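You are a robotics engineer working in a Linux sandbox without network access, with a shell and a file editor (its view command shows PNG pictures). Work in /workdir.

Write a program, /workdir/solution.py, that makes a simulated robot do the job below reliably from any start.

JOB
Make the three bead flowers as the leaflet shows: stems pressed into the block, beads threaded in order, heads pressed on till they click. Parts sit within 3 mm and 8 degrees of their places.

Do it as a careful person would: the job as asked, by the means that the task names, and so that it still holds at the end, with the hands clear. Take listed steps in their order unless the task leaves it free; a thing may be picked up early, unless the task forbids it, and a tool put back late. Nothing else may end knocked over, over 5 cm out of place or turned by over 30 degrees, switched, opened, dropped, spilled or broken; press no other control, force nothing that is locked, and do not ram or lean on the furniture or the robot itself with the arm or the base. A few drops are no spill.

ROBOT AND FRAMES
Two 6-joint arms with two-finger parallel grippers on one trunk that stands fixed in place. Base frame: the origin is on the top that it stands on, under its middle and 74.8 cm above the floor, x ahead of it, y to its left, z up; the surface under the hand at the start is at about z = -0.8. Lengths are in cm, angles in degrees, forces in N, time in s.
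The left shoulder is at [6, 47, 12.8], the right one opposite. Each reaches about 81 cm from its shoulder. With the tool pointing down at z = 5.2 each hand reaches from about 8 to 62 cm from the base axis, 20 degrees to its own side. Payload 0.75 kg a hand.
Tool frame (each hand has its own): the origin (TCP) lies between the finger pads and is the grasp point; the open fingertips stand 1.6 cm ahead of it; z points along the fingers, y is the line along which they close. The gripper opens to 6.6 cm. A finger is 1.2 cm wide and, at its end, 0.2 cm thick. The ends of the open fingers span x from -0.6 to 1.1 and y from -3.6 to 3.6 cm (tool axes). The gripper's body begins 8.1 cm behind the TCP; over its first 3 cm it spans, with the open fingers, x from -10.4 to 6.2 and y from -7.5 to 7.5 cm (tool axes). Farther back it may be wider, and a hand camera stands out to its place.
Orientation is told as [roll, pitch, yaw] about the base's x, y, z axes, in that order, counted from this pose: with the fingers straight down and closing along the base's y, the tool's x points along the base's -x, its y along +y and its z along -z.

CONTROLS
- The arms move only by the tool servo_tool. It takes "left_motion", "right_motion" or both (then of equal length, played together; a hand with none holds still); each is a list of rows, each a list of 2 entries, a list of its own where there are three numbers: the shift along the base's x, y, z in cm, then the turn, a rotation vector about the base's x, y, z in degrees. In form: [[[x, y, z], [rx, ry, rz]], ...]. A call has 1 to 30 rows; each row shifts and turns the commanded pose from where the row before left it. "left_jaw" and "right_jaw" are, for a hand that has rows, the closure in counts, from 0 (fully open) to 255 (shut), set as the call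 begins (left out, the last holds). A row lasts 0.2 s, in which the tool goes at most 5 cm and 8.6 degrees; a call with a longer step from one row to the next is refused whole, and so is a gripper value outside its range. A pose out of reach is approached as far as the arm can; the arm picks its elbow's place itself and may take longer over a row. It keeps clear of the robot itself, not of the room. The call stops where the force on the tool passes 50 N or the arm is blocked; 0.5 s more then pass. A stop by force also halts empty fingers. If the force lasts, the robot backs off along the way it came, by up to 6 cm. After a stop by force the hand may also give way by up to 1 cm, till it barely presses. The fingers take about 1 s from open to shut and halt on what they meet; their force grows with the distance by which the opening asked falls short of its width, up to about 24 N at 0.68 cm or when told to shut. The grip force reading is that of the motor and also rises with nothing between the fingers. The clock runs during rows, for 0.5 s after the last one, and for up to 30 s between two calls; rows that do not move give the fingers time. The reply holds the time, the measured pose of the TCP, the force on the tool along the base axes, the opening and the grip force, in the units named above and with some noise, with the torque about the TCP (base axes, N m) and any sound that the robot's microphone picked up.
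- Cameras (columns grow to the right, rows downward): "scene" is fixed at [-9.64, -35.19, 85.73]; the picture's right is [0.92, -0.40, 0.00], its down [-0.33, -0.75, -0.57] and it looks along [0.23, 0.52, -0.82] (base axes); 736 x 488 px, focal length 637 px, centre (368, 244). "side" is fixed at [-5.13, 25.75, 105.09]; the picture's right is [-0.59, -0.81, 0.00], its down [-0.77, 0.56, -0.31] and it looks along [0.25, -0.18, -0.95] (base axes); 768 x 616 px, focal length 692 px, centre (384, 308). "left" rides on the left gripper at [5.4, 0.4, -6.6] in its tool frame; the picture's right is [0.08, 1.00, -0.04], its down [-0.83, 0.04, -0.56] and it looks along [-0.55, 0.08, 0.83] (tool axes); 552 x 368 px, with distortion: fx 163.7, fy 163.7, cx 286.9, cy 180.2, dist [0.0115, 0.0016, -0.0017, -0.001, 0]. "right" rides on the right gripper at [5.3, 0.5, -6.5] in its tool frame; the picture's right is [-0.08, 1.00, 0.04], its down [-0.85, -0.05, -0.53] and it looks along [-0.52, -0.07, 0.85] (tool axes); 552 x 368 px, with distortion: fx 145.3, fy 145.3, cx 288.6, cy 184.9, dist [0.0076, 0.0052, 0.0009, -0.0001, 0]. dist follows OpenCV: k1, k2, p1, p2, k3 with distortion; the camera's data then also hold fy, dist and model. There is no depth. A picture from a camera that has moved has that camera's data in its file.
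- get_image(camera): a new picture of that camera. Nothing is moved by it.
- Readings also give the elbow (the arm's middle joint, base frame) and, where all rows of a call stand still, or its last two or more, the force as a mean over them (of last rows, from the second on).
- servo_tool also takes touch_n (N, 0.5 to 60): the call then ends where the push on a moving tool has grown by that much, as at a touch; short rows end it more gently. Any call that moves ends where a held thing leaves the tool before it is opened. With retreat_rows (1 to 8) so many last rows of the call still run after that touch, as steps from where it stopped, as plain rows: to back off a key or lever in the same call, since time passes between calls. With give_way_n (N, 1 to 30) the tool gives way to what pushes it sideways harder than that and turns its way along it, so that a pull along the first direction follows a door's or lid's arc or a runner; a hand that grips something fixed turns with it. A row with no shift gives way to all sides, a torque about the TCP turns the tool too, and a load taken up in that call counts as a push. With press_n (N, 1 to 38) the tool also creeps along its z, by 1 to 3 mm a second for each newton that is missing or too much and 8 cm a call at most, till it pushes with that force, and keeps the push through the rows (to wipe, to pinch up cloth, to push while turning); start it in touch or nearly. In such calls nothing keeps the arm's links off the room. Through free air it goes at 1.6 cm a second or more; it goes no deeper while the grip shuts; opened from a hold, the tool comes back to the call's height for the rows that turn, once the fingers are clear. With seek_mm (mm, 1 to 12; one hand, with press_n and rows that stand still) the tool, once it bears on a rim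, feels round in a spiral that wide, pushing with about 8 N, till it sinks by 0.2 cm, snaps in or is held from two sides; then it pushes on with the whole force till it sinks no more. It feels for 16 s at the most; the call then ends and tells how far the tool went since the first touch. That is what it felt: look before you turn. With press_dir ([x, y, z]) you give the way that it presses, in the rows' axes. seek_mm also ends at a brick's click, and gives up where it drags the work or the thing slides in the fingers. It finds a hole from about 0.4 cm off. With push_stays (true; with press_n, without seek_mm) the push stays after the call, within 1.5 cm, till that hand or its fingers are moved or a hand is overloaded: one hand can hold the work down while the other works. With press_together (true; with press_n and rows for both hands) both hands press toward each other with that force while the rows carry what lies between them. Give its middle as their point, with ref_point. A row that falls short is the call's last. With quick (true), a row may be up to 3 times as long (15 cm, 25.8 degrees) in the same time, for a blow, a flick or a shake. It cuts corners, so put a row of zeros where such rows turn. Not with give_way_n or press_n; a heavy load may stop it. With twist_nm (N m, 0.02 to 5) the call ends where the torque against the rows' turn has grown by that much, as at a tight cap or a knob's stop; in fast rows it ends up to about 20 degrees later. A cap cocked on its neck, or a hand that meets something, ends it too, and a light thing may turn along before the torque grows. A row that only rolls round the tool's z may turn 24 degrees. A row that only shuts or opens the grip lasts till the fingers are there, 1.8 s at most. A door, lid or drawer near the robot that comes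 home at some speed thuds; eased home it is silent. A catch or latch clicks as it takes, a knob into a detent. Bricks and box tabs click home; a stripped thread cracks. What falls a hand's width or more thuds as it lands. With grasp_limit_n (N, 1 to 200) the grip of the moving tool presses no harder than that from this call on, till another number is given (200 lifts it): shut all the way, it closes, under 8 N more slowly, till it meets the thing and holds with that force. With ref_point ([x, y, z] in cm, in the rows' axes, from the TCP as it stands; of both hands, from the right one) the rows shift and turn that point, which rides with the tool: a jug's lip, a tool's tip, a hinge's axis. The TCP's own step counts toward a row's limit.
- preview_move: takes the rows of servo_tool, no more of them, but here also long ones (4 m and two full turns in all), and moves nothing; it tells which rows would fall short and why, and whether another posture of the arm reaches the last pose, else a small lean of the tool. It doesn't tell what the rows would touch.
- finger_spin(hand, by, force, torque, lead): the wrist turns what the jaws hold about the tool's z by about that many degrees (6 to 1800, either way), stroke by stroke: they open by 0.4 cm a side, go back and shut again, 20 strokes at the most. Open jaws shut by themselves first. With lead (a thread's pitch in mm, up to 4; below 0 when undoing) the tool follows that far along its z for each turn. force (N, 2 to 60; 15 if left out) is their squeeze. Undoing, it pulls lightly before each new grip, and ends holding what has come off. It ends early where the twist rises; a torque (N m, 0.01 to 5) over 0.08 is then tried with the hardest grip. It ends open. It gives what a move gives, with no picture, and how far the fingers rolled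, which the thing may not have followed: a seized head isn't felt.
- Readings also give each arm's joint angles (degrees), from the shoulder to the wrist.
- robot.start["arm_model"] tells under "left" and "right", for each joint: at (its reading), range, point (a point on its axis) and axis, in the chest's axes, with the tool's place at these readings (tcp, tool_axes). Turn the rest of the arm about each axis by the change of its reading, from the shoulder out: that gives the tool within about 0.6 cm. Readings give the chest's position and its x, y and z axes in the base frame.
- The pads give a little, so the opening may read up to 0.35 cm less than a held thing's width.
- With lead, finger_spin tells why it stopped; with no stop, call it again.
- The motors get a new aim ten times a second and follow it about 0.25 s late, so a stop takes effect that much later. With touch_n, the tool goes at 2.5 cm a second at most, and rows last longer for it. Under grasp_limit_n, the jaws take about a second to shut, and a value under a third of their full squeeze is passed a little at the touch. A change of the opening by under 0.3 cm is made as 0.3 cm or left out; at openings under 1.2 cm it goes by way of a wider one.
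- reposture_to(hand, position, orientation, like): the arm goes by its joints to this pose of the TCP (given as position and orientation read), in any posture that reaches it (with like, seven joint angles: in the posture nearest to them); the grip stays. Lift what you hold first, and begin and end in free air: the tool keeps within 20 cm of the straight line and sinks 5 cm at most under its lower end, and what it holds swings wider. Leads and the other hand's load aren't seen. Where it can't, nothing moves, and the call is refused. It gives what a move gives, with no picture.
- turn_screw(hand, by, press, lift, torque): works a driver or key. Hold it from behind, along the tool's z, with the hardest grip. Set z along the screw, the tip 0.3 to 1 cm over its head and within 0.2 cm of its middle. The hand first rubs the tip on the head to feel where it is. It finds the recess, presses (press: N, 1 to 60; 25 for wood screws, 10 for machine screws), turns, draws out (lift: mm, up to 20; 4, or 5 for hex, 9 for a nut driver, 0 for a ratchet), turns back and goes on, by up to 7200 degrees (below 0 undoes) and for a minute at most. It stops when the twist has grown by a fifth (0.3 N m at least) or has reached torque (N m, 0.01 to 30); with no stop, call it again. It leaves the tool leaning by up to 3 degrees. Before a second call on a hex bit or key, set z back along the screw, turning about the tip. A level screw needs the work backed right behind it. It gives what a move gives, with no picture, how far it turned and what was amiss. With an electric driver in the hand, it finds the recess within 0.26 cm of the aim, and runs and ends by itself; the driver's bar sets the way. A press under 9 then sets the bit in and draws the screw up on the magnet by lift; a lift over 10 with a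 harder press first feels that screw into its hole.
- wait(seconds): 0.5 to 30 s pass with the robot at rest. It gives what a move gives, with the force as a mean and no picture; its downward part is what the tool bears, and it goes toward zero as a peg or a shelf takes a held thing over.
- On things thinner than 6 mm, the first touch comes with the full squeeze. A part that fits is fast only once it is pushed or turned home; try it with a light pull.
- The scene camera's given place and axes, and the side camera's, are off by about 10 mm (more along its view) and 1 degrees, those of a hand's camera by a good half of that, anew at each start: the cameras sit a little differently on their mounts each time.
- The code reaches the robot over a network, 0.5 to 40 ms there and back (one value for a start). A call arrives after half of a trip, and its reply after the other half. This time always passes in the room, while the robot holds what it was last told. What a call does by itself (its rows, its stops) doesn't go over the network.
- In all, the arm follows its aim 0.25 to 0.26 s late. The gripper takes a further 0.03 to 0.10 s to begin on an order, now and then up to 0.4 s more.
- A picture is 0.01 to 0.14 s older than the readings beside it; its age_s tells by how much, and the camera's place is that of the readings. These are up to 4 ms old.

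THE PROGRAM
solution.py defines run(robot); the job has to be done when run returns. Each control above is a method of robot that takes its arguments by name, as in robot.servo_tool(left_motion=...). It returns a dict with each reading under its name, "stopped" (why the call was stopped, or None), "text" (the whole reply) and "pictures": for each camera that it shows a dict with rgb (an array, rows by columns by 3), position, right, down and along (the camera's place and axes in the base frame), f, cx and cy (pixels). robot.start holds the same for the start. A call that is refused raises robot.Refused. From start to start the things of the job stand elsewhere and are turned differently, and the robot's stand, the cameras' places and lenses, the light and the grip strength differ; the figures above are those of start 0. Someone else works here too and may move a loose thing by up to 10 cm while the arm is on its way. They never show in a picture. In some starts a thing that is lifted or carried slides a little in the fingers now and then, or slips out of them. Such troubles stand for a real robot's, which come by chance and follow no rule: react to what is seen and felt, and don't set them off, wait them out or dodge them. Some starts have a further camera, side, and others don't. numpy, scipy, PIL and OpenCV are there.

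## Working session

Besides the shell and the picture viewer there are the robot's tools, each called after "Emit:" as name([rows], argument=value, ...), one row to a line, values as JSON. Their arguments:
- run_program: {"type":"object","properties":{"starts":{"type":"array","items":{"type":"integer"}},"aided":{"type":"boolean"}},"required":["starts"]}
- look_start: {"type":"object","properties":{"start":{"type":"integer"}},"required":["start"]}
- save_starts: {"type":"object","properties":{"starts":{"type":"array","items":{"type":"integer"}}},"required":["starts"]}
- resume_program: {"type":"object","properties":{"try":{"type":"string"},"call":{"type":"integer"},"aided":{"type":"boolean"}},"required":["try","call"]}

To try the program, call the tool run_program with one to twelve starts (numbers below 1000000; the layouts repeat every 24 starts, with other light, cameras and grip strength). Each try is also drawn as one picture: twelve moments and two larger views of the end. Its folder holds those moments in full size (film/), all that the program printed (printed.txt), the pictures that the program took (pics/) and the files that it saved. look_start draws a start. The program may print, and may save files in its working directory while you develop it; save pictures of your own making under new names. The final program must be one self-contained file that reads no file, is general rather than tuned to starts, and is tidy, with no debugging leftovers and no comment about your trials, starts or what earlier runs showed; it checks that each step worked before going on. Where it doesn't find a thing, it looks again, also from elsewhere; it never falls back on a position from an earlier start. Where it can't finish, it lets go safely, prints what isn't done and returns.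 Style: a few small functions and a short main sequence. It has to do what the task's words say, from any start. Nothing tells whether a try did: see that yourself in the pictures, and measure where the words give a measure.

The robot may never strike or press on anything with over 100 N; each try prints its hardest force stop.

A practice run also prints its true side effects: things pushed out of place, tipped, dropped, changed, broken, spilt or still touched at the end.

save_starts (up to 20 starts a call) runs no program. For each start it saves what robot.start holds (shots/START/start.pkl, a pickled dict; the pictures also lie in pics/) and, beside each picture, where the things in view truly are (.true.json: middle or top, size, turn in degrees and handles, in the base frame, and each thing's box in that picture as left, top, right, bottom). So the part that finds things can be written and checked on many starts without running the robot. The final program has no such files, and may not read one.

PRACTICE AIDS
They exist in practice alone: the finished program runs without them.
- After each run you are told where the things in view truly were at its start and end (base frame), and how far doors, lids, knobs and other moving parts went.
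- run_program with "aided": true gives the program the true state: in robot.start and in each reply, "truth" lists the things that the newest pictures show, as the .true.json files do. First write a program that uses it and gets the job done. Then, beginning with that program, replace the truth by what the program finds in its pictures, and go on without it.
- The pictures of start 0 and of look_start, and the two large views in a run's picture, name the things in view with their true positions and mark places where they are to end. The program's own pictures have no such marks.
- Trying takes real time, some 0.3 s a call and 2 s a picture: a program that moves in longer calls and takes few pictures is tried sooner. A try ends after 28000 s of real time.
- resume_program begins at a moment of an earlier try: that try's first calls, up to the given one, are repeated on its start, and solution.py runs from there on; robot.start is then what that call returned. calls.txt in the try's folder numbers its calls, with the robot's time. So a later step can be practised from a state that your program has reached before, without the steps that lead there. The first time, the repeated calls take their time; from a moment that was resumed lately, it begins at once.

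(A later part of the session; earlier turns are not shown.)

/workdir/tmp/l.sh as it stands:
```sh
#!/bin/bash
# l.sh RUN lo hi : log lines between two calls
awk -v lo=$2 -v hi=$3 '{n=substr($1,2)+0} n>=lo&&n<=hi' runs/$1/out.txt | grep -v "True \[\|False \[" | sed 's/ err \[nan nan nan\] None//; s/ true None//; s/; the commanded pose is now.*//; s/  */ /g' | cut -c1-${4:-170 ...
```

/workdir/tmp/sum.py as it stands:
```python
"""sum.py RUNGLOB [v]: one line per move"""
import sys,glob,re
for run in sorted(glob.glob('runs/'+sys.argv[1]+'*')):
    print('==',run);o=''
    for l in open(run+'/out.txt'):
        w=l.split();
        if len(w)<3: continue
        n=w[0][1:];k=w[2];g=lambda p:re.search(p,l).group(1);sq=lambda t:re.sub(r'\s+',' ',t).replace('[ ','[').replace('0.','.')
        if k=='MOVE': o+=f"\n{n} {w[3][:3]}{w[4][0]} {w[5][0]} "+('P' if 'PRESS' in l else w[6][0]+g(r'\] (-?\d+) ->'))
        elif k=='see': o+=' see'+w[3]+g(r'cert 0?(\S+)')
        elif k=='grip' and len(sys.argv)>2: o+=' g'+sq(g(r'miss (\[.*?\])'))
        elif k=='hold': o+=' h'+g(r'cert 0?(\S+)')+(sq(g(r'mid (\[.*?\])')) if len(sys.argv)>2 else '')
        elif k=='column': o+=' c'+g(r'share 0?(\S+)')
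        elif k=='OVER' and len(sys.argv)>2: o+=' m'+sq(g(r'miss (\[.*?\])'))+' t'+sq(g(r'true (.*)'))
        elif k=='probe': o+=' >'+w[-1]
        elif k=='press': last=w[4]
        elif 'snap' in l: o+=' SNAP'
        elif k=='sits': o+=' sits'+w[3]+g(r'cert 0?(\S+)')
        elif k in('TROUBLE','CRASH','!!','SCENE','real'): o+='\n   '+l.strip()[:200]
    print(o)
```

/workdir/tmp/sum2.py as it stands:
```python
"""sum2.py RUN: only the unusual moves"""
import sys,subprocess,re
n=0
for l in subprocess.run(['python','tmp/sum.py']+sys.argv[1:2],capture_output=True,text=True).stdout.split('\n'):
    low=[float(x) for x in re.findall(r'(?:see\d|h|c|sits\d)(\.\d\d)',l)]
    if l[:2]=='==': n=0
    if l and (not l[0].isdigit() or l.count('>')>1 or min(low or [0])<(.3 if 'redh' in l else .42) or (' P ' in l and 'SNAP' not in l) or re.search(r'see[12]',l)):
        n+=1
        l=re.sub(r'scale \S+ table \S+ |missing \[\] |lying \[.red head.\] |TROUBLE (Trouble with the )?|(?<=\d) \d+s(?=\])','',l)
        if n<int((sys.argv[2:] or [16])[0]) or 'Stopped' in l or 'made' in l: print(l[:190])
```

Emit:
run_program(starts=[138,139,140,141,142,143,144,145,146,147,148,149])

```text
start 138: the program ran to its end; ended at 945 s after 937 calls; force stops 0; side effects: none; picture: runs/035_start138/film.png
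truly, at the start (base frame, cm): flower block middle [27.7, 14.8, 1.2], turned -92.0 degrees; round bead middle [34.9, 9.4, 0.6], turned -101.0 degrees; disc bead middle [29.4, -5.7, 0.1], turned 49.0 degrees; round bead middle [27.4, 39.3, 0.6], turned -88.0 degrees; cube bead middle [24.7, 33.3, 0.6], turned 142.0 degrees; round bead middle [41.5, 9.5, 0.6], turned 42.0 degrees; barrel bead middle [37.9, 17.7, 0.9], turned 95.0 degrees; disc bead middle [11.9, -11.2, 0.1], turned 156.0 degrees; round bead middle [11.7, 21.3, 0.6], turned -98.0 degrees; barrel bead middle [35.4, -1.4, 0.9], turned -42.0 degrees; round bead middle [20.4, 29.4, 0.6], turned -62.0 degrees; cube bead middle [34.4, 34.5, 0.6], turned 120.0 degrees; round bead middle [40.2, 5.1, 0.6], turned 52.0 degrees; short stem middle [37.1, 49.4, 5.0], turned 4.0 degrees; forget-me-not head middle [12.6, 2.7, 1.1], turned 50.0 degrees; long stem middle [49.5, 45.1, 7.5], turned -109.0 degrees
truly, at the end (base frame, cm): flower block middle [27.7, 14.7, 1.2], turned -92.0 degrees; round bead middle [27.7, 14.6, 6.2], turned -143.0 degrees; disc bead middle [28.0, 22.2, 5.8], turned 71.0 degrees; round bead middle [28.0, 22.3, 7.6], turned -127.0 degrees; cube bead middle [27.4, 7.2, 9.1], turned 128.0 degrees; round bead middle [28.0, 22.2, 4.1], turned 74.0 degrees; barrel bead middle [27.7, 14.7, 8.7], turned 103.0 degrees; disc bead middle [27.8, 14.7, 10.8], turned -162.0 degrees; round bead middle [27.7, 14.7, 12.6], turned -81.0 degrees; barrel bead middle [27.5, 7.1, 4.3], turned -39.0 degrees; round bead middle [27.4, 7.2, 6.9], turned -104.0 degrees; cube bead middle [27.7, 14.7, 4.0], turned 120.0 degrees; round bead middle [27.4, 7.2, 11.3], turned 55.0 degrees; short stem middle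 [28.0, 22.2, 5.5], turned -7.0 degrees; forget-me-not head middle [28.0, 22.2, 10.6], turned 25.0 degrees; long stem middle [27.7, 14.7, 8.0], turned -165.0 degrees

start 139: the program ran to its end; ended at 933 s after 929 calls; force stops 0; side effects: none; picture: runs/035_start139/film.png
truly, at the start (base frame, cm): flower block middle [21.0, 21.1, 0.8], turned 177.0 degrees; round bead middle [23.3, -2.2, 0.2], turned 131.0 degrees; disc bead middle [46.1, 12.3, -0.3], turned 83.0 degrees; round bead middle [19.8, 4.3, 0.2], turned 152.0 degrees; cube bead middle [59.8, 31.8, 0.1], turned 81.0 degrees; round bead middle [42.6, 24.0, 0.2], turned -96.0 degrees; barrel bead middle [54.7, 44.8, 0.5], turned -117.0 degrees; disc bead middle [31.1, 43.3, -0.3], turned 61.0 degrees; round bead middle [36.0, -19.0, 0.2], turned 33.0 degrees; barrel bead middle [37.6, 11.4, 0.5], turned 79.0 degrees; round bead middle [67.3, 26.0, 0.2], turned 21.0 degrees; cube bead middle [30.6, -2.0, 0.1], turned 66.0 degrees; round bead middle [40.6, 0.6, 0.2], turned 97.0 degrees; short stem middle [39.7, 34.7, 4.6], turned -180.0 degrees; forget-me-not head middle [45.7, 3.6, 0.6], turned 144.0 degrees; long stem middle [52.4, 31.1, 7.1], turned -105.0 degrees
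truly, at the end (base frame, cm): flower block middle [21.3, 21.0, 0.8], turned 178.0 degrees; round bead middle [28.8, 20.8, 3.6], turned 150.0 degrees; disc bead middle [28.9, 20.8, 5.4], turned 101.0 degrees; round bead middle [28.9, 20.8, 7.2], turned 134.0 degrees; cube bead middle [13.7, 21.3, 8.7], turned -74.0 degrees; round bead middle [13.8, 21.3, 10.9], turned -146.0 degrees; barrel bead middle [21.2, 21.0, 8.3], turned -99.0 degrees; disc bead middle [21.2, 21.0, 10.4], turned 13.0 degrees; round bead middle [21.3, 21.0, 12.2], turned 83.0 degrees; barrel bead middle [13.7, 21.4, 3.9], turned 12.0 degrees; round bead middle [13.7, 21.4, 6.4], turned 159.0 degrees; cube bead middle [21.3, 21.1, 3.6], turned 24.0 degrees; round bead middle [21.3, 21.0, 5.8], turned 58.0 degrees; forget-me-not head middle [28.9, 20.8, 10.2], turned 166.0 degrees; tulip head middle [21.3, 21.0, 16.1], turned -43.0 degrees; daisy head middle [13.7, 21.3, 13.9], turned -65.0 degrees

start 140: the program ran to its end; ended at 986 s after 989 calls; force stops 0; side effects: none; picture: runs/035_start140/film.png
truly, at the start (base frame, cm): flower block middle [37.1, 8.3, 1.1], turned -89.0 degrees; round bead middle [30.1, 48.0, 0.5], turned 63.0 degrees; disc bead middle [44.2, 26.4, 0.0], turned 15.0 degrees; round bead middle [10.3, 33.3, 0.5], turned -152.0 degrees; cube bead middle [15.9, 7.1, 0.4], turned -42.0 degrees; round bead middle [34.3, 25.0, 0.5], turned 177.0 degrees; barrel bead middle [8.5, -2.1, 0.8], turned 155.0 degrees; disc bead middle [31.9, 40.8, 0.0], turned -179.0 degrees; round bead middle [46.8, 8.3, 0.5], turned -66.0 degrees; barrel bead middle [38.7, 26.8, 0.8], turned -3.0 degrees; round bead middle [44.7, -12.0, 0.5], turned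 59.0 degrees; cube bead middle [27.9, 11.4, 0.4], turned -150.0 degrees; round bead middle [21.0, 3.0, 0.5], turned -72.0 degrees; short stem middle [45.1, 34.8, 4.7], turned 42.0 degrees; forget-me-not head middle [50.9, 16.7, 0.9], turned 178.0 degrees; long stem middle [51.4, 34.3, 7.0], turned -94.0 degrees
truly, at the end (base frame, cm): flower block middle [37.4, 7.8, 1.1], turned -88.0 degrees; round bead middle [37.2, 14.9, 3.8], turned 59.0 degrees; disc bead middle [37.4, 7.8, 10.2], turned 68.0 degrees; round bead middle [37.6, 0.6, 6.4], turned 51.0 degrees; cube bead middle [37.6, 0.6, 8.5], turned -48.0 degrees; round bead middle [37.4, 7.8, 5.8], turned 180.0 degrees; barrel bead middle [37.5, 7.8, 8.2], turned 44.0 degrees; disc bead middle [37.2, 14.9, 5.4], turned 140.0 degrees; round bead middle [37.4, 7.8, 11.8], turned -77.0 degrees; barrel bead middle [37.6, 0.6, 4.0], turned -46.0 degrees; round bead middle [37.2, 14.9, 7.1], turned 157.0 degrees; cube bead middle [37.4, 7.8, 3.7], turned -147.0 degrees; round bead middle [37.6, 0.6, 10.6], turned -51.0 degrees; forget-me-not head middle [37.2, 14.9, 10.0], turned 147.0 degrees; long stem middle [37.4, 7.8, 7.5], turned -110.0 degrees; tulip head middle [37.4, 7.8, 15.6], turned -80.0 degrees

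start 141: the program ran to its end; ended at 927 s after 955 calls; force stops 0; side effects: none; picture: runs/035_start141/film.png
truly, at the start (base frame, cm): flower block middle [37.5, 19.9, 1.0], turned -88.0 degrees; round bead middle [31.0, 33.3, 0.4], turned -102.0 degrees; disc bead middle [46.0, 5.1, 0.0], turned 102.0 degrees; round bead middle [15.8, 21.7, 0.4], turned 76.0 degrees; cube bead middle [15.5, 3.4, 0.4], turned 108.0 degrees; round bead middle [27.9, 10.7, 0.4], turned 115.0 degrees; barrel bead middle [28.2, 25.8, 0.7], turned -166.0 degrees; disc bead middle [17.3, 26.7, 0.0], turned 46.0 degrees; round bead middle [20.8, 38.7, 0.4], turned -118.0 degrees; barrel bead middle [25.2, 14.5, 0.7], turned -62.0 degrees; round bead middle [12.3, 25.1, 0.4], turned -166.0 degrees; cube bead middle [37.9, -2.2, 0.4], turned -56.0 degrees; round bead middle [45.7, 28.1, 0.4], turned -112.0 degrees; short stem middle [43.9, 46.9, 4.6], turned 31.0 degrees; forget-me-not head middle [33.4, 46.6, 0.8], turned 67.0 degrees; long stem middle [55.9, 43.9, 6.9], turned -104.0 degrees
truly, at the end (base frame, cm): flower block middle [37.4, 20.0, 1.0], turned -88.0 degrees; round bead middle [37.7, 12.7, 10.5], turned -141.0 degrees; disc bead middle [37.1, 27.2, 5.4], turned 129.0 degrees; round bead middle [37.7, 12.8, 6.3], turned 103.0 degrees; cube bead middle [37.7, 12.8, 8.4], turned 125.0 degrees; round bead middle [37.4, 20.0, 5.7], turned -150.0 degrees; barrel bead middle [37.4, 19.9, 8.1], turned 122.0 degrees; disc bead middle [37.4, 19.9, 10.1], turned 69.0 degrees; round bead middle [37.4, 20.0, 11.7], turned -105.0 degrees; barrel bead middle [37.6, 12.8, 3.9], turned -48.0 degrees; round bead middle [37.1, 27.2, 7.0], turned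 174.0 degrees; cube bead middle [37.5, 19.9, 3.6], turned -52.0 degrees; round bead middle [37.1, 27.2, 3.7], turned 168.0 degrees; short stem middle [37.2, 27.1, 5.0], turned 2.0 degrees; forget-me-not head middle [37.2, 27.1, 9.9], turned 2.0 degrees; long stem middle [37.4, 20.0, 7.4], turned -146.0 degrees

start 142: the program ran to its end; ended at 962 s after 981 calls; force stops 0; side effects: none; picture: runs/035_start142/film.png
truly, at the start (base frame, cm): flower block middle [28.3, 26.2, 1.6], turned -85.0 degrees; round bead middle [10.7, 32.8, 1.0], turned -6.0 degrees; disc bead middle [6.7, 24.1, 0.6], turned -140.0 degrees; round bead middle [31.7, -0.1, 1.0], turned 7.0 degrees; cube bead middle [17.4, 1.0, 1.0], turned -65.0 degrees; round bead middle [12.3, 18.2, 1.0], turned 89.0 degrees; barrel bead middle [18.1, 8.2, 1.3], turned 154.0 degrees; disc bead middle [29.5, 42.9, 0.6], turned -101.0 degrees; round bead middle [29.2, 11.7, 1.0], turned -53.0 degrees; barrel bead middle [4.6, 30.8, 1.3], turned -178.0 degrees; round bead middle [37.0, 28.3, 1.0], turned -74.0 degrees; cube bead middle [15.7, 29.4, 1.0], turned -140.0 degrees; round bead middle [15.8, 37.3, 1.0], turned 30.0 degrees; short stem middle [22.7, 62.0, 5.0], turned 100.0 degrees; forget-me-not head middle [25.8, 49.0, 1.4], turned -114.0 degrees; long stem middle [34.3, 61.1, 7.3], turned -94.0 degrees
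truly, at the end (base frame, cm): flower block middle [28.5, 25.9, 1.6], turned -85.0 degrees; round bead middle [28.4, 25.9, 6.1], turned 6.0 degrees; disc bead middle [28.5, 26.0, 10.3], turned -100.0 degrees; round bead middle [29.0, 19.0, 6.7], turned 25.0 degrees; cube bead middle [29.0, 19.0, 8.7], turned -51.0 degrees; round bead middle [27.9, 32.9, 4.2], turned 93.0 degrees; barrel bead middle [28.5, 25.9, 8.4], turned -159.0 degrees; disc bead middle [27.9, 32.9, 5.8], turned -100.0 degrees; round bead middle [28.5, 25.9, 11.9], turned -33.0 degrees; barrel bead middle [29.0, 19.1, 4.4], turned -133.0 degrees; round bead middle [27.9, 32.8, 7.4], turned -77.0 degrees; cube bead middle [28.5, 25.9, 4.1], turned -136.0 degrees; round bead middle [29.0, 19.0, 10.7], turned 19.0 degrees; short stem middle [27.9, 32.8, 5.4], turned 117.0 degrees; forget-me-not head middle [27.9, 32.8, 10.2], turned 180.0 degrees; long stem middle [28.5, 25.9, 7.7], turned -175.0 degrees

start 143: the program ran to its end; ended at 1256 s after 1170 calls; force stops 0; side effects: fl long head on the floor; picture: runs/035_start143/film.png
truly, at the start (base frame, cm): flower block middle [38.4, 15.2, 1.4], turned -99.0 degrees; round bead middle [28.8, 13.5, 0.8], turned -58.0 degrees; disc bead middle [35.7, 31.7, 0.4], turned 141.0 degrees; round bead middle [19.0, 6.9, 0.8], turned -92.0 degrees; cube bead middle [14.9, 9.5, 0.8], turned -4.0 degrees; round bead middle [29.0, 7.8, 0.8], turned -141.0 degrees; barrel bead middle [56.6, 44.3, 1.1], turned -4.0 degrees; disc bead middle [59.6, 32.3, 0.4], turned 155.0 degrees; round bead middle [25.6, 45.4, 0.8], turned -11.0 degrees; barrel bead middle [30.4, 21.0, 1.1], turned -87.0 degrees; round bead middle [23.5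, 36.2, 0.8], turned 114.0 degrees; cube bead middle [28.7, -7.1, 0.8], turned 146.0 degrees; round bead middle [46.6, -15.0, 0.8], turned -51.0 degrees; short stem middle [45.6, 49.6, 4.9], turned 153.0 degrees; forget-me-not head middle [42.5, -6.1, 1.2], turned 127.0 degrees; long stem middle [50.7, 46.9, 7.1], turned -117.0 degrees
truly, at the end (base frame, cm): flower block middle [38.6, 15.1, 1.4], turned -99.0 degrees; round bead middle [39.6, 21.9, 4.0], turned -31.0 degrees; disc bead middle [38.6, 15.1, 10.2], turned 107.0 degrees; round bead middle [37.5, 8.2, 6.6], turned -80.0 degrees; cube bead middle [37.5, 8.2, 8.6], turned 35.0 degrees; round bead middle [37.5, 8.2, 10.6], turned -160.0 degrees; barrel bead middle [38.6, 15.1, 8.3], turned -27.0 degrees; disc bead middle [39.7, 21.9, 5.6], turned 58.0 degrees; round bead middle [38.6, 15.1, 11.8], turned -33.0 degrees; barrel bead middle [37.5, 8.3, 4.2], turned -39.0 degrees; round bead middle [39.7, 22.0, 7.2], turned 117.0 degrees; cube bead middle [38.5, 15.0, 4.0], turned 146.0 degrees; round bead middle [38.6, 15.1, 6.0], turned -108.0 degrees; short stem middle [39.7, 21.9, 5.3], turned 146.0 degrees; forget-me-not head middle [39.7, 21.9, 10.0], turned 155.0 degrees; long stem middle [38.6, 15.1, 7.6], turned -142.0 degrees

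start 144: the program ran to its end; ended at 1001 s after 982 calls; force stops 0; side effects: none; picture: runs/035_start144/film.png
truly, at the start (base frame, cm): flower block middle [32.2, 12.3, 0.8], turned -107.0 degrees; round bead middle [21.5, -0.4, 0.3], turned 167.0 degrees; disc bead middle [13.6, 24.7, -0.2], turned -56.0 degrees; round bead middle [44.3, 11.0, 0.3], turned 152.0 degrees; cube bead middle [0.7, -9.6, 0.2], turned -97.0 degrees; round bead middle [24.9, -5.9, 0.3], turned -177.0 degrees; barrel bead middle [13.4, 11.3, 0.5], turned -71.0 degrees; disc bead middle [12.1, 32.5, -0.2], turned -151.0 degrees; round bead middle [16.1, -12.4, 0.3], turned 88.0 degrees; barrel bead middle [47.4, 20.3, 0.5], turned -8.0 degrees; round bead middle [14.4, 15.7, 0.3], turned 86.0 degrees; cube bead middle [29.2, 36.4, 0.2], turned 78.0 degrees; round bead middle [34.4, -19.0, 0.3], turned -108.0 degrees; short stem middle [45.5, 41.3, 4.4], turned -24.0 degrees; forget-me-not head middle [31.0, -3.0, 0.7], turned -91.0 degrees; long stem middle [50.4, 37.6, 6.7], turned -126.0 degrees
truly, at the end (base frame, cm): flower block middle [32.3, 12.2, 0.8], turned -108.0 degrees; round bead middle [32.3, 12.2, 5.5], turned -129.0 degrees; disc bead middle [34.5, 18.9, 5.2], turned -54.0 degrees; round bead middle [34.5, 18.9, 6.8], turned 162.0 degrees; cube bead middle [30.2, 5.6, 8.2], turned -118.0 degrees; round bead middle [34.5, 18.9, 3.5], turned 157.0 degrees; barrel bead middle [32.3, 12.2, 7.9], turned -41.0 degrees; disc bead middle [32.3, 12.2, 9.8], turned -91.0 degrees; round bead middle [32.3, 12.3, 11.4], turned 117.0 degrees; barrel bead middle [30.2, 5.6, 3.8], turned -12.0 degrees; round bead middle [30.2, 5.5, 6.1], turned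 92.0 degrees; cube bead middle [32.3, 12.2, 3.5], turned 33.0 degrees; round bead middle [30.2, 5.5, 10.2], turned -97.0 degrees; short stem middle [34.5, 18.9, 4.8], turned -3.0 degrees; forget-me-not head middle [34.5, 18.9, 9.6], turned -42.0 degrees; long stem middle [32.3, 12.2, 7.1], turned -162.0 degrees

start 145: the program ran to its end; ended at 969 s after 963 calls; force stops 0; side effects: none; picture: runs/035_start145/film.png
truly, at the start (base frame, cm): flower block middle [35.5, 9.1, 1.1], turned -101.0 degrees; round bead middle [27.0, -9.6, 0.5], turned -15.0 degrees; disc bead middle [25.7, 0.0, 0.1], turned -36.0 degrees; round bead middle [48.6, 23.0, 0.5], turned 5.0 degrees; cube bead middle [33.5, -16.0, 0.5], turned -13.0 degrees; round bead middle [13.3, 17.9, 0.5], turned -160.0 degrees; barrel bead middle [27.9, -15.9, 0.8], turned -102.0 degrees; disc bead middle [51.6, 55.2, 0.1], turned -91.0 degrees; round bead middle [45.6, 12.5, 0.5], turned 154.0 degrees; barrel bead middle [26.7, 25.2, 0.8], turned 25.0 degrees; round bead middle [31.1, 53.1, 0.5], turned -109.0 degrees; cube bead middle [41.9, -2.2, 0.5], turned -154.0 degrees; round bead middle [22.5, 17.9, 0.5], turned -20.0 degrees; short stem middle [42.4, 44.0, 4.5], turned 129.0 degrees; forget-me-not head middle [21.2, 36.1, 0.9], turned -173.0 degrees; long stem middle [47.4, 41.1, 6.8], turned -119.0 degrees
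truly, at the end (base frame, cm): flower block middle [35.6, 8.9, 1.1], turned -101.0 degrees; round bead middle [35.6, 9.0, 5.6], turned 20.0 degrees; disc bead middle [35.6, 9.0, 9.9], turned -54.0 degrees; round bead middle [34.3, 2.0, 6.2], turned -9.0 degrees; cube bead middle [34.3, 2.2, 8.3], turned -23.0 degrees; round bead middle [37.0, 15.8, 3.7], turned -149.0 degrees; barrel bead middle [35.7, 9.0, 8.0], turned -59.0 degrees; disc bead middle [36.9, 15.7, 5.3], turned 25.0 degrees; round bead middle [35.6, 8.9, 11.5], turned 150.0 degrees; barrel bead middle [34.3, 2.1, 3.9], turned 6.0 degrees; round bead middle [37.0, 15.7, 6.9], turned -114.0 degrees; cube bead middle [35.7, 8.9, 3.6], turned -32.0 degrees; round bead middle [34.3, 2.1, 10.3], turned -19.0 degrees; short stem middle [37.0, 15.7, 5.0], turned 128.0 degrees; forget-me-not head middle [37.0, 15.7, 9.7], turned -151.0 degrees; long stem middle [35.6, 8.9, 7.2], turned -161.0 degrees

start 146: the program ran to its end; ended at 959 s after 956 calls; force stops 0; side effects: none; picture: runs/035_start146/film.png
truly, at the start (base frame, cm): flower block middle [29.8, 7.4, 1.2], turned 86.0 degrees; round bead middle [48.0, 35.5, 0.7], turned 52.0 degrees; disc bead middle [28.9, 23.5, 0.2], turned -7.0 degrees; round bead middle [30.6, -21.9, 0.7], turned 121.0 degrees; cube bead middle [38.8, 23.1, 0.6], turned 108.0 degrees; round bead middle [30.4, -11.5, 0.7], turned -14.0 degrees; barrel bead middle [16.7, 21.7, 0.9], turned -62.0 degrees; disc bead middle [21.3, 26.8, 0.2], turned 8.0 degrees; round bead middle [12.1, 11.6, 0.7], turned -12.0 degrees; barrel bead middle [8.4, 0.5, 0.9], turned -136.0 degrees; round bead middle [21.7, 13.3, 0.7], turned 90.0 degrees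; cube bead middle [37.9, 13.2, 0.6], turned -154.0 degrees; round bead middle [12.8, -14.5, 0.7], turned 177.0 degrees; short stem middle [28.1, 45.8, 4.9], turned 124.0 degrees; forget-me-not head middle [40.0, 3.2, 1.1], turned 86.0 degrees; long stem middle [40.5, 42.9, 7.3], turned -103.0 degrees
truly, at the end (base frame, cm): flower block middle [29.8, 7.4, 1.2], turned 85.0 degrees; round bead middle [29.2, 0.2, 4.0], turned 27.0 degrees; disc bead middle [29.8, 7.4, 10.5], turned -140.0 degrees; round bead middle [30.5, 14.6, 6.7], turned -179.0 degrees; cube bead middle [30.5, 14.7, 8.8], turned 125.0 degrees; round bead middle [30.5, 14.7, 10.9], turned -20.0 degrees; barrel bead middle [29.8, 7.4, 8.5], turned -73.0 degrees; disc bead middle [29.2, 0.2, 5.7], turned 2.0 degrees; round bead middle [29.8, 7.4, 12.2], turned 13.0 degrees; barrel bead middle [30.5, 14.7, 4.2], turned -111.0 degrees; round bead middle [29.2, 0.2, 7.4], turned -123.0 degrees; cube bead middle [29.9, 7.5, 3.9], turned -179.0 degrees; round bead middle [29.8, 7.5, 6.1], turned -167.0 degrees; short stem middle [29.2, 0.2, 5.3], turned 80.0 degrees; forget-me-not head middle [29.2, 0.2, 10.3], turned 57.0 degrees; long stem middle [29.8, 7.4, 7.7], turned -163.0 degrees

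start 147: the program ran to its end; ended at 1053 s after 1052 calls; force stops 0; side effects: none; picture: runs/035_start147/film.png
truly, at the start (base frame, cm): flower block middle [36.2, 21.4, 0.9], turned 168.0 degrees; round bead middle [40.3, 40.3, 0.3], turned 8.0 degrees; disc bead middle [18.4, 3.7, -0.2], turned -74.0 degrees; round bead middle [46.2, -1.4, 0.3], turned 96.0 degrees; cube bead middle [37.3, -7.8, 0.2], turned 119.0 degrees; round bead middle [26.2, 11.4, 0.3], turned 149.0 degrees; barrel bead middle [10.8, -5.4, 0.5], turned 93.0 degrees; disc bead middle [18.2, 60.7, -0.2], turned -39.0 degrees; round bead middle [23.9, 40.8, 0.3], turned 11.0 degrees; barrel bead middle [7.5, 29.3, 0.5], turned 154.0 degrees; round bead middle [17.2, 13.1, 0.3], turned 142.0 degrees; cube bead middle [38.7, 12.4, 0.2], turned 10.0 degrees; round bead middle [30.9, 33.0, 0.3], turned -64.0 degrees; short stem middle [29.8, 55.5, 4.6], turned -80.0 degrees; forget-me-not head middle [36.4, 47.1, 0.7], turned -136.0 degrees; long stem middle [41.2, 61.9, 7.1], turned -60.0 degrees
truly, at the end (base frame, cm): flower block middle [36.0, 21.4, 0.9], turned 168.0 degrees; round bead middle [43.4, 19.9, 3.7], turned -10.0 degrees; disc bead middle [36.0, 21.4, 10.4], turned -41.0 degrees; round bead middle [43.4, 20.0, 7.2], turned 42.0 degrees; cube bead middle [28.8, 23.0, 8.6], turned 118.0 degrees; round bead middle [36.0, 21.5, 5.8], turned 159.0 degrees; barrel bead middle [36.0, 21.4, 8.3], turned 142.0 degrees; disc bead middle [43.4, 19.9, 5.4], turned -36.0 degrees; round bead middle [36.0, 21.4, 12.1], turned 25.0 degrees; barrel bead middle [28.8, 23.0, 4.0], turned -128.0 degrees; round bead middle [28.7, 23.0, 6.5], turned 145.0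 degrees; cube bead middle [36.0, 21.5, 3.6], turned 61.0 degrees; round bead middle [28.7, 23.0, 10.8], turned -143.0 degrees; short stem middle [43.4, 19.9, 5.1], turned -143.0 degrees; forget-me-not head middle [43.4, 19.9, 10.2], turned -161.0 degrees; long stem middle [36.0, 21.4, 7.5], turned -71.0 degrees

start 148: the program ran to its end; ended at 971 s after 965 calls; force stops 0; side effects: none; picture: runs/035_start148/film.png
truly, at the start (base frame, cm): flower block middle [24.2, 11.1, 1.2], turned 1.0 degrees; round bead middle [36.3, 55.5, 0.7], turned 165.0 degrees; disc bead middle [38.0, 1.9, 0.3], turned 169.0 degrees; round bead middle [30.8, -7.2, 0.7], turned -48.0 degrees; cube bead middle [40.8, 39.8, 0.7], turned 3.0 degrees; round bead middle [32.2, -1.8, 0.7], turned -133.0 degrees; barrel bead middle [26.9, -9.4, 1.0], turned 45.0 degrees; disc bead middle [26.2, 47.8, 0.3], turned -108.0 degrees; round bead middle [57.3, 49.1, 0.7], turned 83.0 degrees; barrel bead middle [22.1, 34.7, 1.0], turned -83.0 degrees; round bead middle [42.8, 11.3, 0.7], turned 4.0 degrees; cube bead middle [47.6, 38.3, 0.7], turned -33.0 degrees; round bead middle [44.0, -12.4, 0.7], turned -134.0 degrees; short stem middle [35.3, 48.5, 4.7], turned 34.0 degrees; forget-me-not head middle [34.1, -13.5, 1.1], turned -19.0 degrees; long stem middle [46.5, 45.4, 7.0], turned -105.0 degrees
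truly, at the end (base frame, cm): flower block middle [24.2, 11.3, 1.2], turned 0.0 degrees; round bead middle [17.3, 11.3, 3.8], turned 118.0 degrees; disc bead middle [24.3, 11.2, 10.0], turned -162.0 degrees; round bead middle [31.1, 11.2, 6.4], turned -12.0 degrees; cube bead middle [31.1, 11.2, 8.4], turned 30.0 degrees; round bead middle [24.2, 11.2, 5.8], turned -118.0 degrees; barrel bead middle [24.3, 11.3, 8.1], turned 46.0 degrees; disc bead middle [17.3, 11.3, 5.5], turned -147.0 degrees; round bead middle [24.2, 11.3, 11.6], turned 69.0 degrees; barrel bead middle [31.1, 11.2, 4.1], turned -97.0 degrees; round bead middle [17.4, 11.3, 7.1], turned 4.0 degrees; cube bead middle [24.3, 11.3, 3.8], turned -142.0 degrees; round bead middle [31.1, 11.2, 10.4], turned -104.0 degrees; short stem middle [17.3, 11.3, 5.1], turned -38.0 degrees; forget-me-not head middle [17.3, 11.3, 9.8], turned -57.0 degrees; long stem middle [24.2, 11.3, 7.4], turned -164.0 degrees

start 149: the program ran to its end; ended at 870 s after 914 calls; force stops 0; side effects: none; picture: runs/035_start149/film.png
truly, at the start (base frame, cm): flower block middle [27.0, 21.3, 1.1], turned -88.0 degrees; round bead middle [33.6, 3.7, 0.6], turned -115.0 degrees; disc bead middle [20.0, 35.6, 0.1], turned 165.0 degrees; round bead middle [36.0, 28.7, 0.6], turned 138.0 degrees; cube bead middle [21.1, 5.3, 0.5], turned 97.0 degrees; round bead middle [40.6, 28.8, 0.6], turned 37.0 degrees; barrel bead middle [10.3, 32.1, 0.8], turned -6.0 degrees; disc bead middle [52.9, 50.6, 0.1], turned 87.0 degrees; round bead middle [25.7, 38.0, 0.6], turned -5.0 degrees; barrel bead middle [35.4, 15.4, 0.8], turned -159.0 degrees; round bead middle [9.1, 15.8, 0.6], turned 141.0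 degrees; cube bead middle [9.4, -12.4, 0.5], turned -174.0 degrees; round bead middle [41.8, 3.5, 0.6], turned 114.0 degrees; short stem middle [29.8, 57.8, 4.8], turned 89.0 degrees; forget-me-not head middle [42.5, 11.8, 1.0], turned 98.0 degrees; long stem middle [35.8, 60.1, 7.2], turned -68.0 degrees
truly, at the end (base frame, cm): flower block middle [27.0, 21.3, 1.1], turned -88.0 degrees; round bead middle [27.4, 14.1, 10.8], turned -120.0 degrees; disc bead middle [26.7, 28.5, 5.6], turned 99.0 degrees; round bead middle [26.7, 28.6, 7.3], turned 130.0 degrees; cube bead middle [27.0, 21.3, 3.8], turned 140.0 degrees; round bead middle [26.7, 28.5, 3.9], turned 20.0 degrees; barrel bead middle [27.1, 21.4, 8.4], turned 39.0 degrees; disc bead middle [27.1, 21.4, 10.3], turned -95.0 degrees; round bead middle [27.0, 21.3, 12.0], turned -7.0 degrees; barrel bead middle [27.3, 14.1, 4.1], turned 150.0 degrees; round bead middle [27.4, 14.1, 6.6], turned -175.0 degrees; cube bead middle [27.4, 14.1, 8.7], turned -144.0 degrees; round bead middle [27.0, 21.4, 5.9], turned 106.0 degrees; short stem middle [26.7, 28.6, 5.2], turned 69.0 degrees; forget-me-not head middle [26.7, 28.6, 10.2], turned 117.0 degrees; tulip head middle [27.0, 21.3, 15.8], turned -97.0 degrees
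```

```bash
cd /workdir && ls runs | tail -14 && python3 tmp/sum2.py 035_start143 80; cat runs/035_start143/printed.txt | tail -30
```

```text
034_start136
034_start137
035_start138
035_start139
035_start140
035_start141
035_start142
035_start143
035_start144
035_start145
035_start146
035_start147
035_start148
035_start149
== runs/035_start143
   [52] SCENE [0, 0, 0]
884 redh l m0 see3.71 h.34 c.78 >-0.09/9 h.37 c.75 >-0.03/8 h.61 c.74 >-1.10/2
   [953]    !! ['heard: thud']
   [954]    !! ['heard: thud']
954 redh l P
   [955]    !! ['heard: thud'] sits3.09 c.73 sits3.09
   [961] red head: the red head is not on its flower
   [1013] SCENE missing ['red head'] lying [] [5, 6, 6]
   [1013] red head: the red head is not in sight
   [1066] SCENE missing ['red head'] lying [] [5, 6, 6]
   [1066] red head: the red head is not in sight
   [1117] SCENE missing ['red head'] lying [] [5, 6, 6]
   [1117] red head: the red head is not in sight
   [1168] SCENE missing ['red head'] lying [] [5, 6, 6]
   [1168] red head: the red head is not in sight
   [1168] Stopped: the red head could not be handled. Not mounted: red head.
   [1170] real time 1589.19 cpu 147.42
```

```bash
cd /workdir && wc -l src/*.py; cat mk.sh
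```

```text
  302 src/a_arm.py
  210 src/b_view.py
   79 src/c_cal.py
  148 src/d_parts.py
  129 src/e_survey.py
  306 src/f_scene.py
  279 src/g_plan.py
  200 src/h_act.py
  162 src/i_main.py
 1815 total
#!/bin/bash
# mk.sh [extra files]: development build; mk.sh final: clean build
if [ "$1" = final ]; then cat src/*.py | grep -v '#DEV' > solution.py; else cat src/*.py exp/notes.py "$@" exp/dev.py > solution.py; fi
```

```bash
cd /workdir && sh tmp/l.sh 035_start143 830 962 | cut -c1-260; ls runs/035_start143 runs/035_start143/film
```

```text
[835 816s] grip miss [-0.07 0.06 -0.05] gap 4.23 4.42 push 2.90
[844 825s] hold 3 mid [ 0.04 -0.04 0.05] turn [-0. 0.8 -0.5] cert 0.91
[844 825s] column [ 0.06 0.01 -0.08] lean [-0.2 -0.4] share 0.66 [0.9 0.8 0.1 0.9 0.7]
[850 830s] OVER (0, 0) col [-0. -0.] miss [-0.01 0.05 0.44]
[854 834s] probe -0.14/-0 -0.44/0 -0.81/1 -0.94/0
[855 834s] press 6.00 4.50 [0. 0.1 0.09]
[856 835s] !! ['heard: snap']
[856 835s] press 10.00 13.10 [ 0.08 0.02 -0.13]
[857 836s] in [ 0.07 -0.09 -0.13] push 1.00 gap 4.23
[859 839s] MOVE red head left shift 11.81 [57.99 55.15 1.98] -30 -> [38.34 40.21 3.51] 49
[867 847s] see 3 moved [0.01 0.12 0.05] lean 80.05 cert 0.83
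[867 847s] other 79.27 -105.40 0.84
[873 854s] grip miss [ 0.06 0.03 -0.11] gap 3.15 3.27 push 2.20
[877 863s] hold 1 mid [-0.02 -0.04 -0.03] turn [ 0.3 0.7 -0.3] cert 0.70
[882 868s] put [-0.09 0.01 0.07] push 5.40 gap 3.15
[884 870s] MOVE red head left mount 1.50 [38.23 40.47 3.58] 0 -> [37.98 15.55 16.98] 0
[891 879s] see 3 moved [-0.27 0.01 0.15] lean 0.63 cert 0.71
[897 886s] grip miss [ 0.02 0.02 -0.09] gap 3.18 3.27 push 2.40
[905 893s] hold 3 mid [ 0.05 -0.02 -0.03] turn [ 0.4 -0.4 -0. ] cert 0.34
[905 893s] column [ 0.19 -0.06 -0.02] lean [-0.2 0.1] share 0.78 [0.8 0. 0.7 1. 0.5]
[911 898s] OVER (0, 0) col [-0.03 -0.04] miss [0.02 0.03 0.29]
[913 900s] probe 0.13/3 -0.09/9
[921 905s] hold 3 mid [-0.02 -0.02 0.13] turn [ 0. 0.5 -0. ] cert 0.37
[921 905s] column [-0.02 0.06 -0.01] lean [-0.3 -0.1] share 0.75 [0.8 0. 0.7 1. 0.5]
[927 910s] OVER (-0.1, 0) col [-0.04 -0.02] miss [-0.04 -0.01 0.19]
[929 912s] probe -0.02/4 -0.03/8
[937 917s] hold 3 mid [-0.23 0.03 1.17] turn [ 0.1 -1.7 0. ] cert 0.61 ALT [0.39 0.18 0.61]
[937 917s] column [-0.03 0.06 -0.03] lean [-0.3 -0.1] share 0.74 [0.7 0. 0.7 0.9 0.5]
[943 922s] OVER (-0.03, 0) col [-0.05 -0. ] miss [0.08 0.01 0.25]
[947 925s] probe -0.30/-0 -0.59/-0 -1.01/-0 -1.10/2
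[948 926s] press 6.00 6.90 [-0.03 0.1 0.05]
[949 927s] press 10.00 9.00 [ 0.09 0.35 -0.48]
[950 928s] press 14.00 8.40 [-0.04 0.13 -1.55]
[951 929s] press 18.00 8.30 [-0.12 0.18 -3.09]
[952 930s] in [ 0.16 -0.17 -3.2 ] push 3.10 gap 2.42
[953 931s] !! ['heard: thud']
[954 933s] !! ['heard: thud']
[954 933s] MOVE red head left shift 0.76 PRESS -> [38.15 15.52 19.67] 0
[955 934s] !! ['heard: thud']
[961 938s] sits 3 moved [ 0.07 0.41 -0.04] lean 0.35 cert 0.09
[961 938s] column [-0.04 0.03 -0.01] lean [-0.1 -0.2] share 0.73 [0.7 0. 0.6 1. 0.6]
[961 938s] sits 3 moved [ 0.09 0.45 -0.04] lean 0.22 cert 0.09
[961 938s] TROUBLE Trouble with the red head: the red head is not on its flower
runs/035_start143:
calls.txt
film
film.png
log.pkl
notes.pkl
out.txt
pics
printed.txt
solution.py

runs/035_start143/film:
00_0s.png
01_37s.png
02_100s.png
03_139s.png
04_219s.png
05_301s.png
06_459s.png
07_632s.png
08_780s.png
09_911s.png
10_1131s.png
11_1256s.png
```

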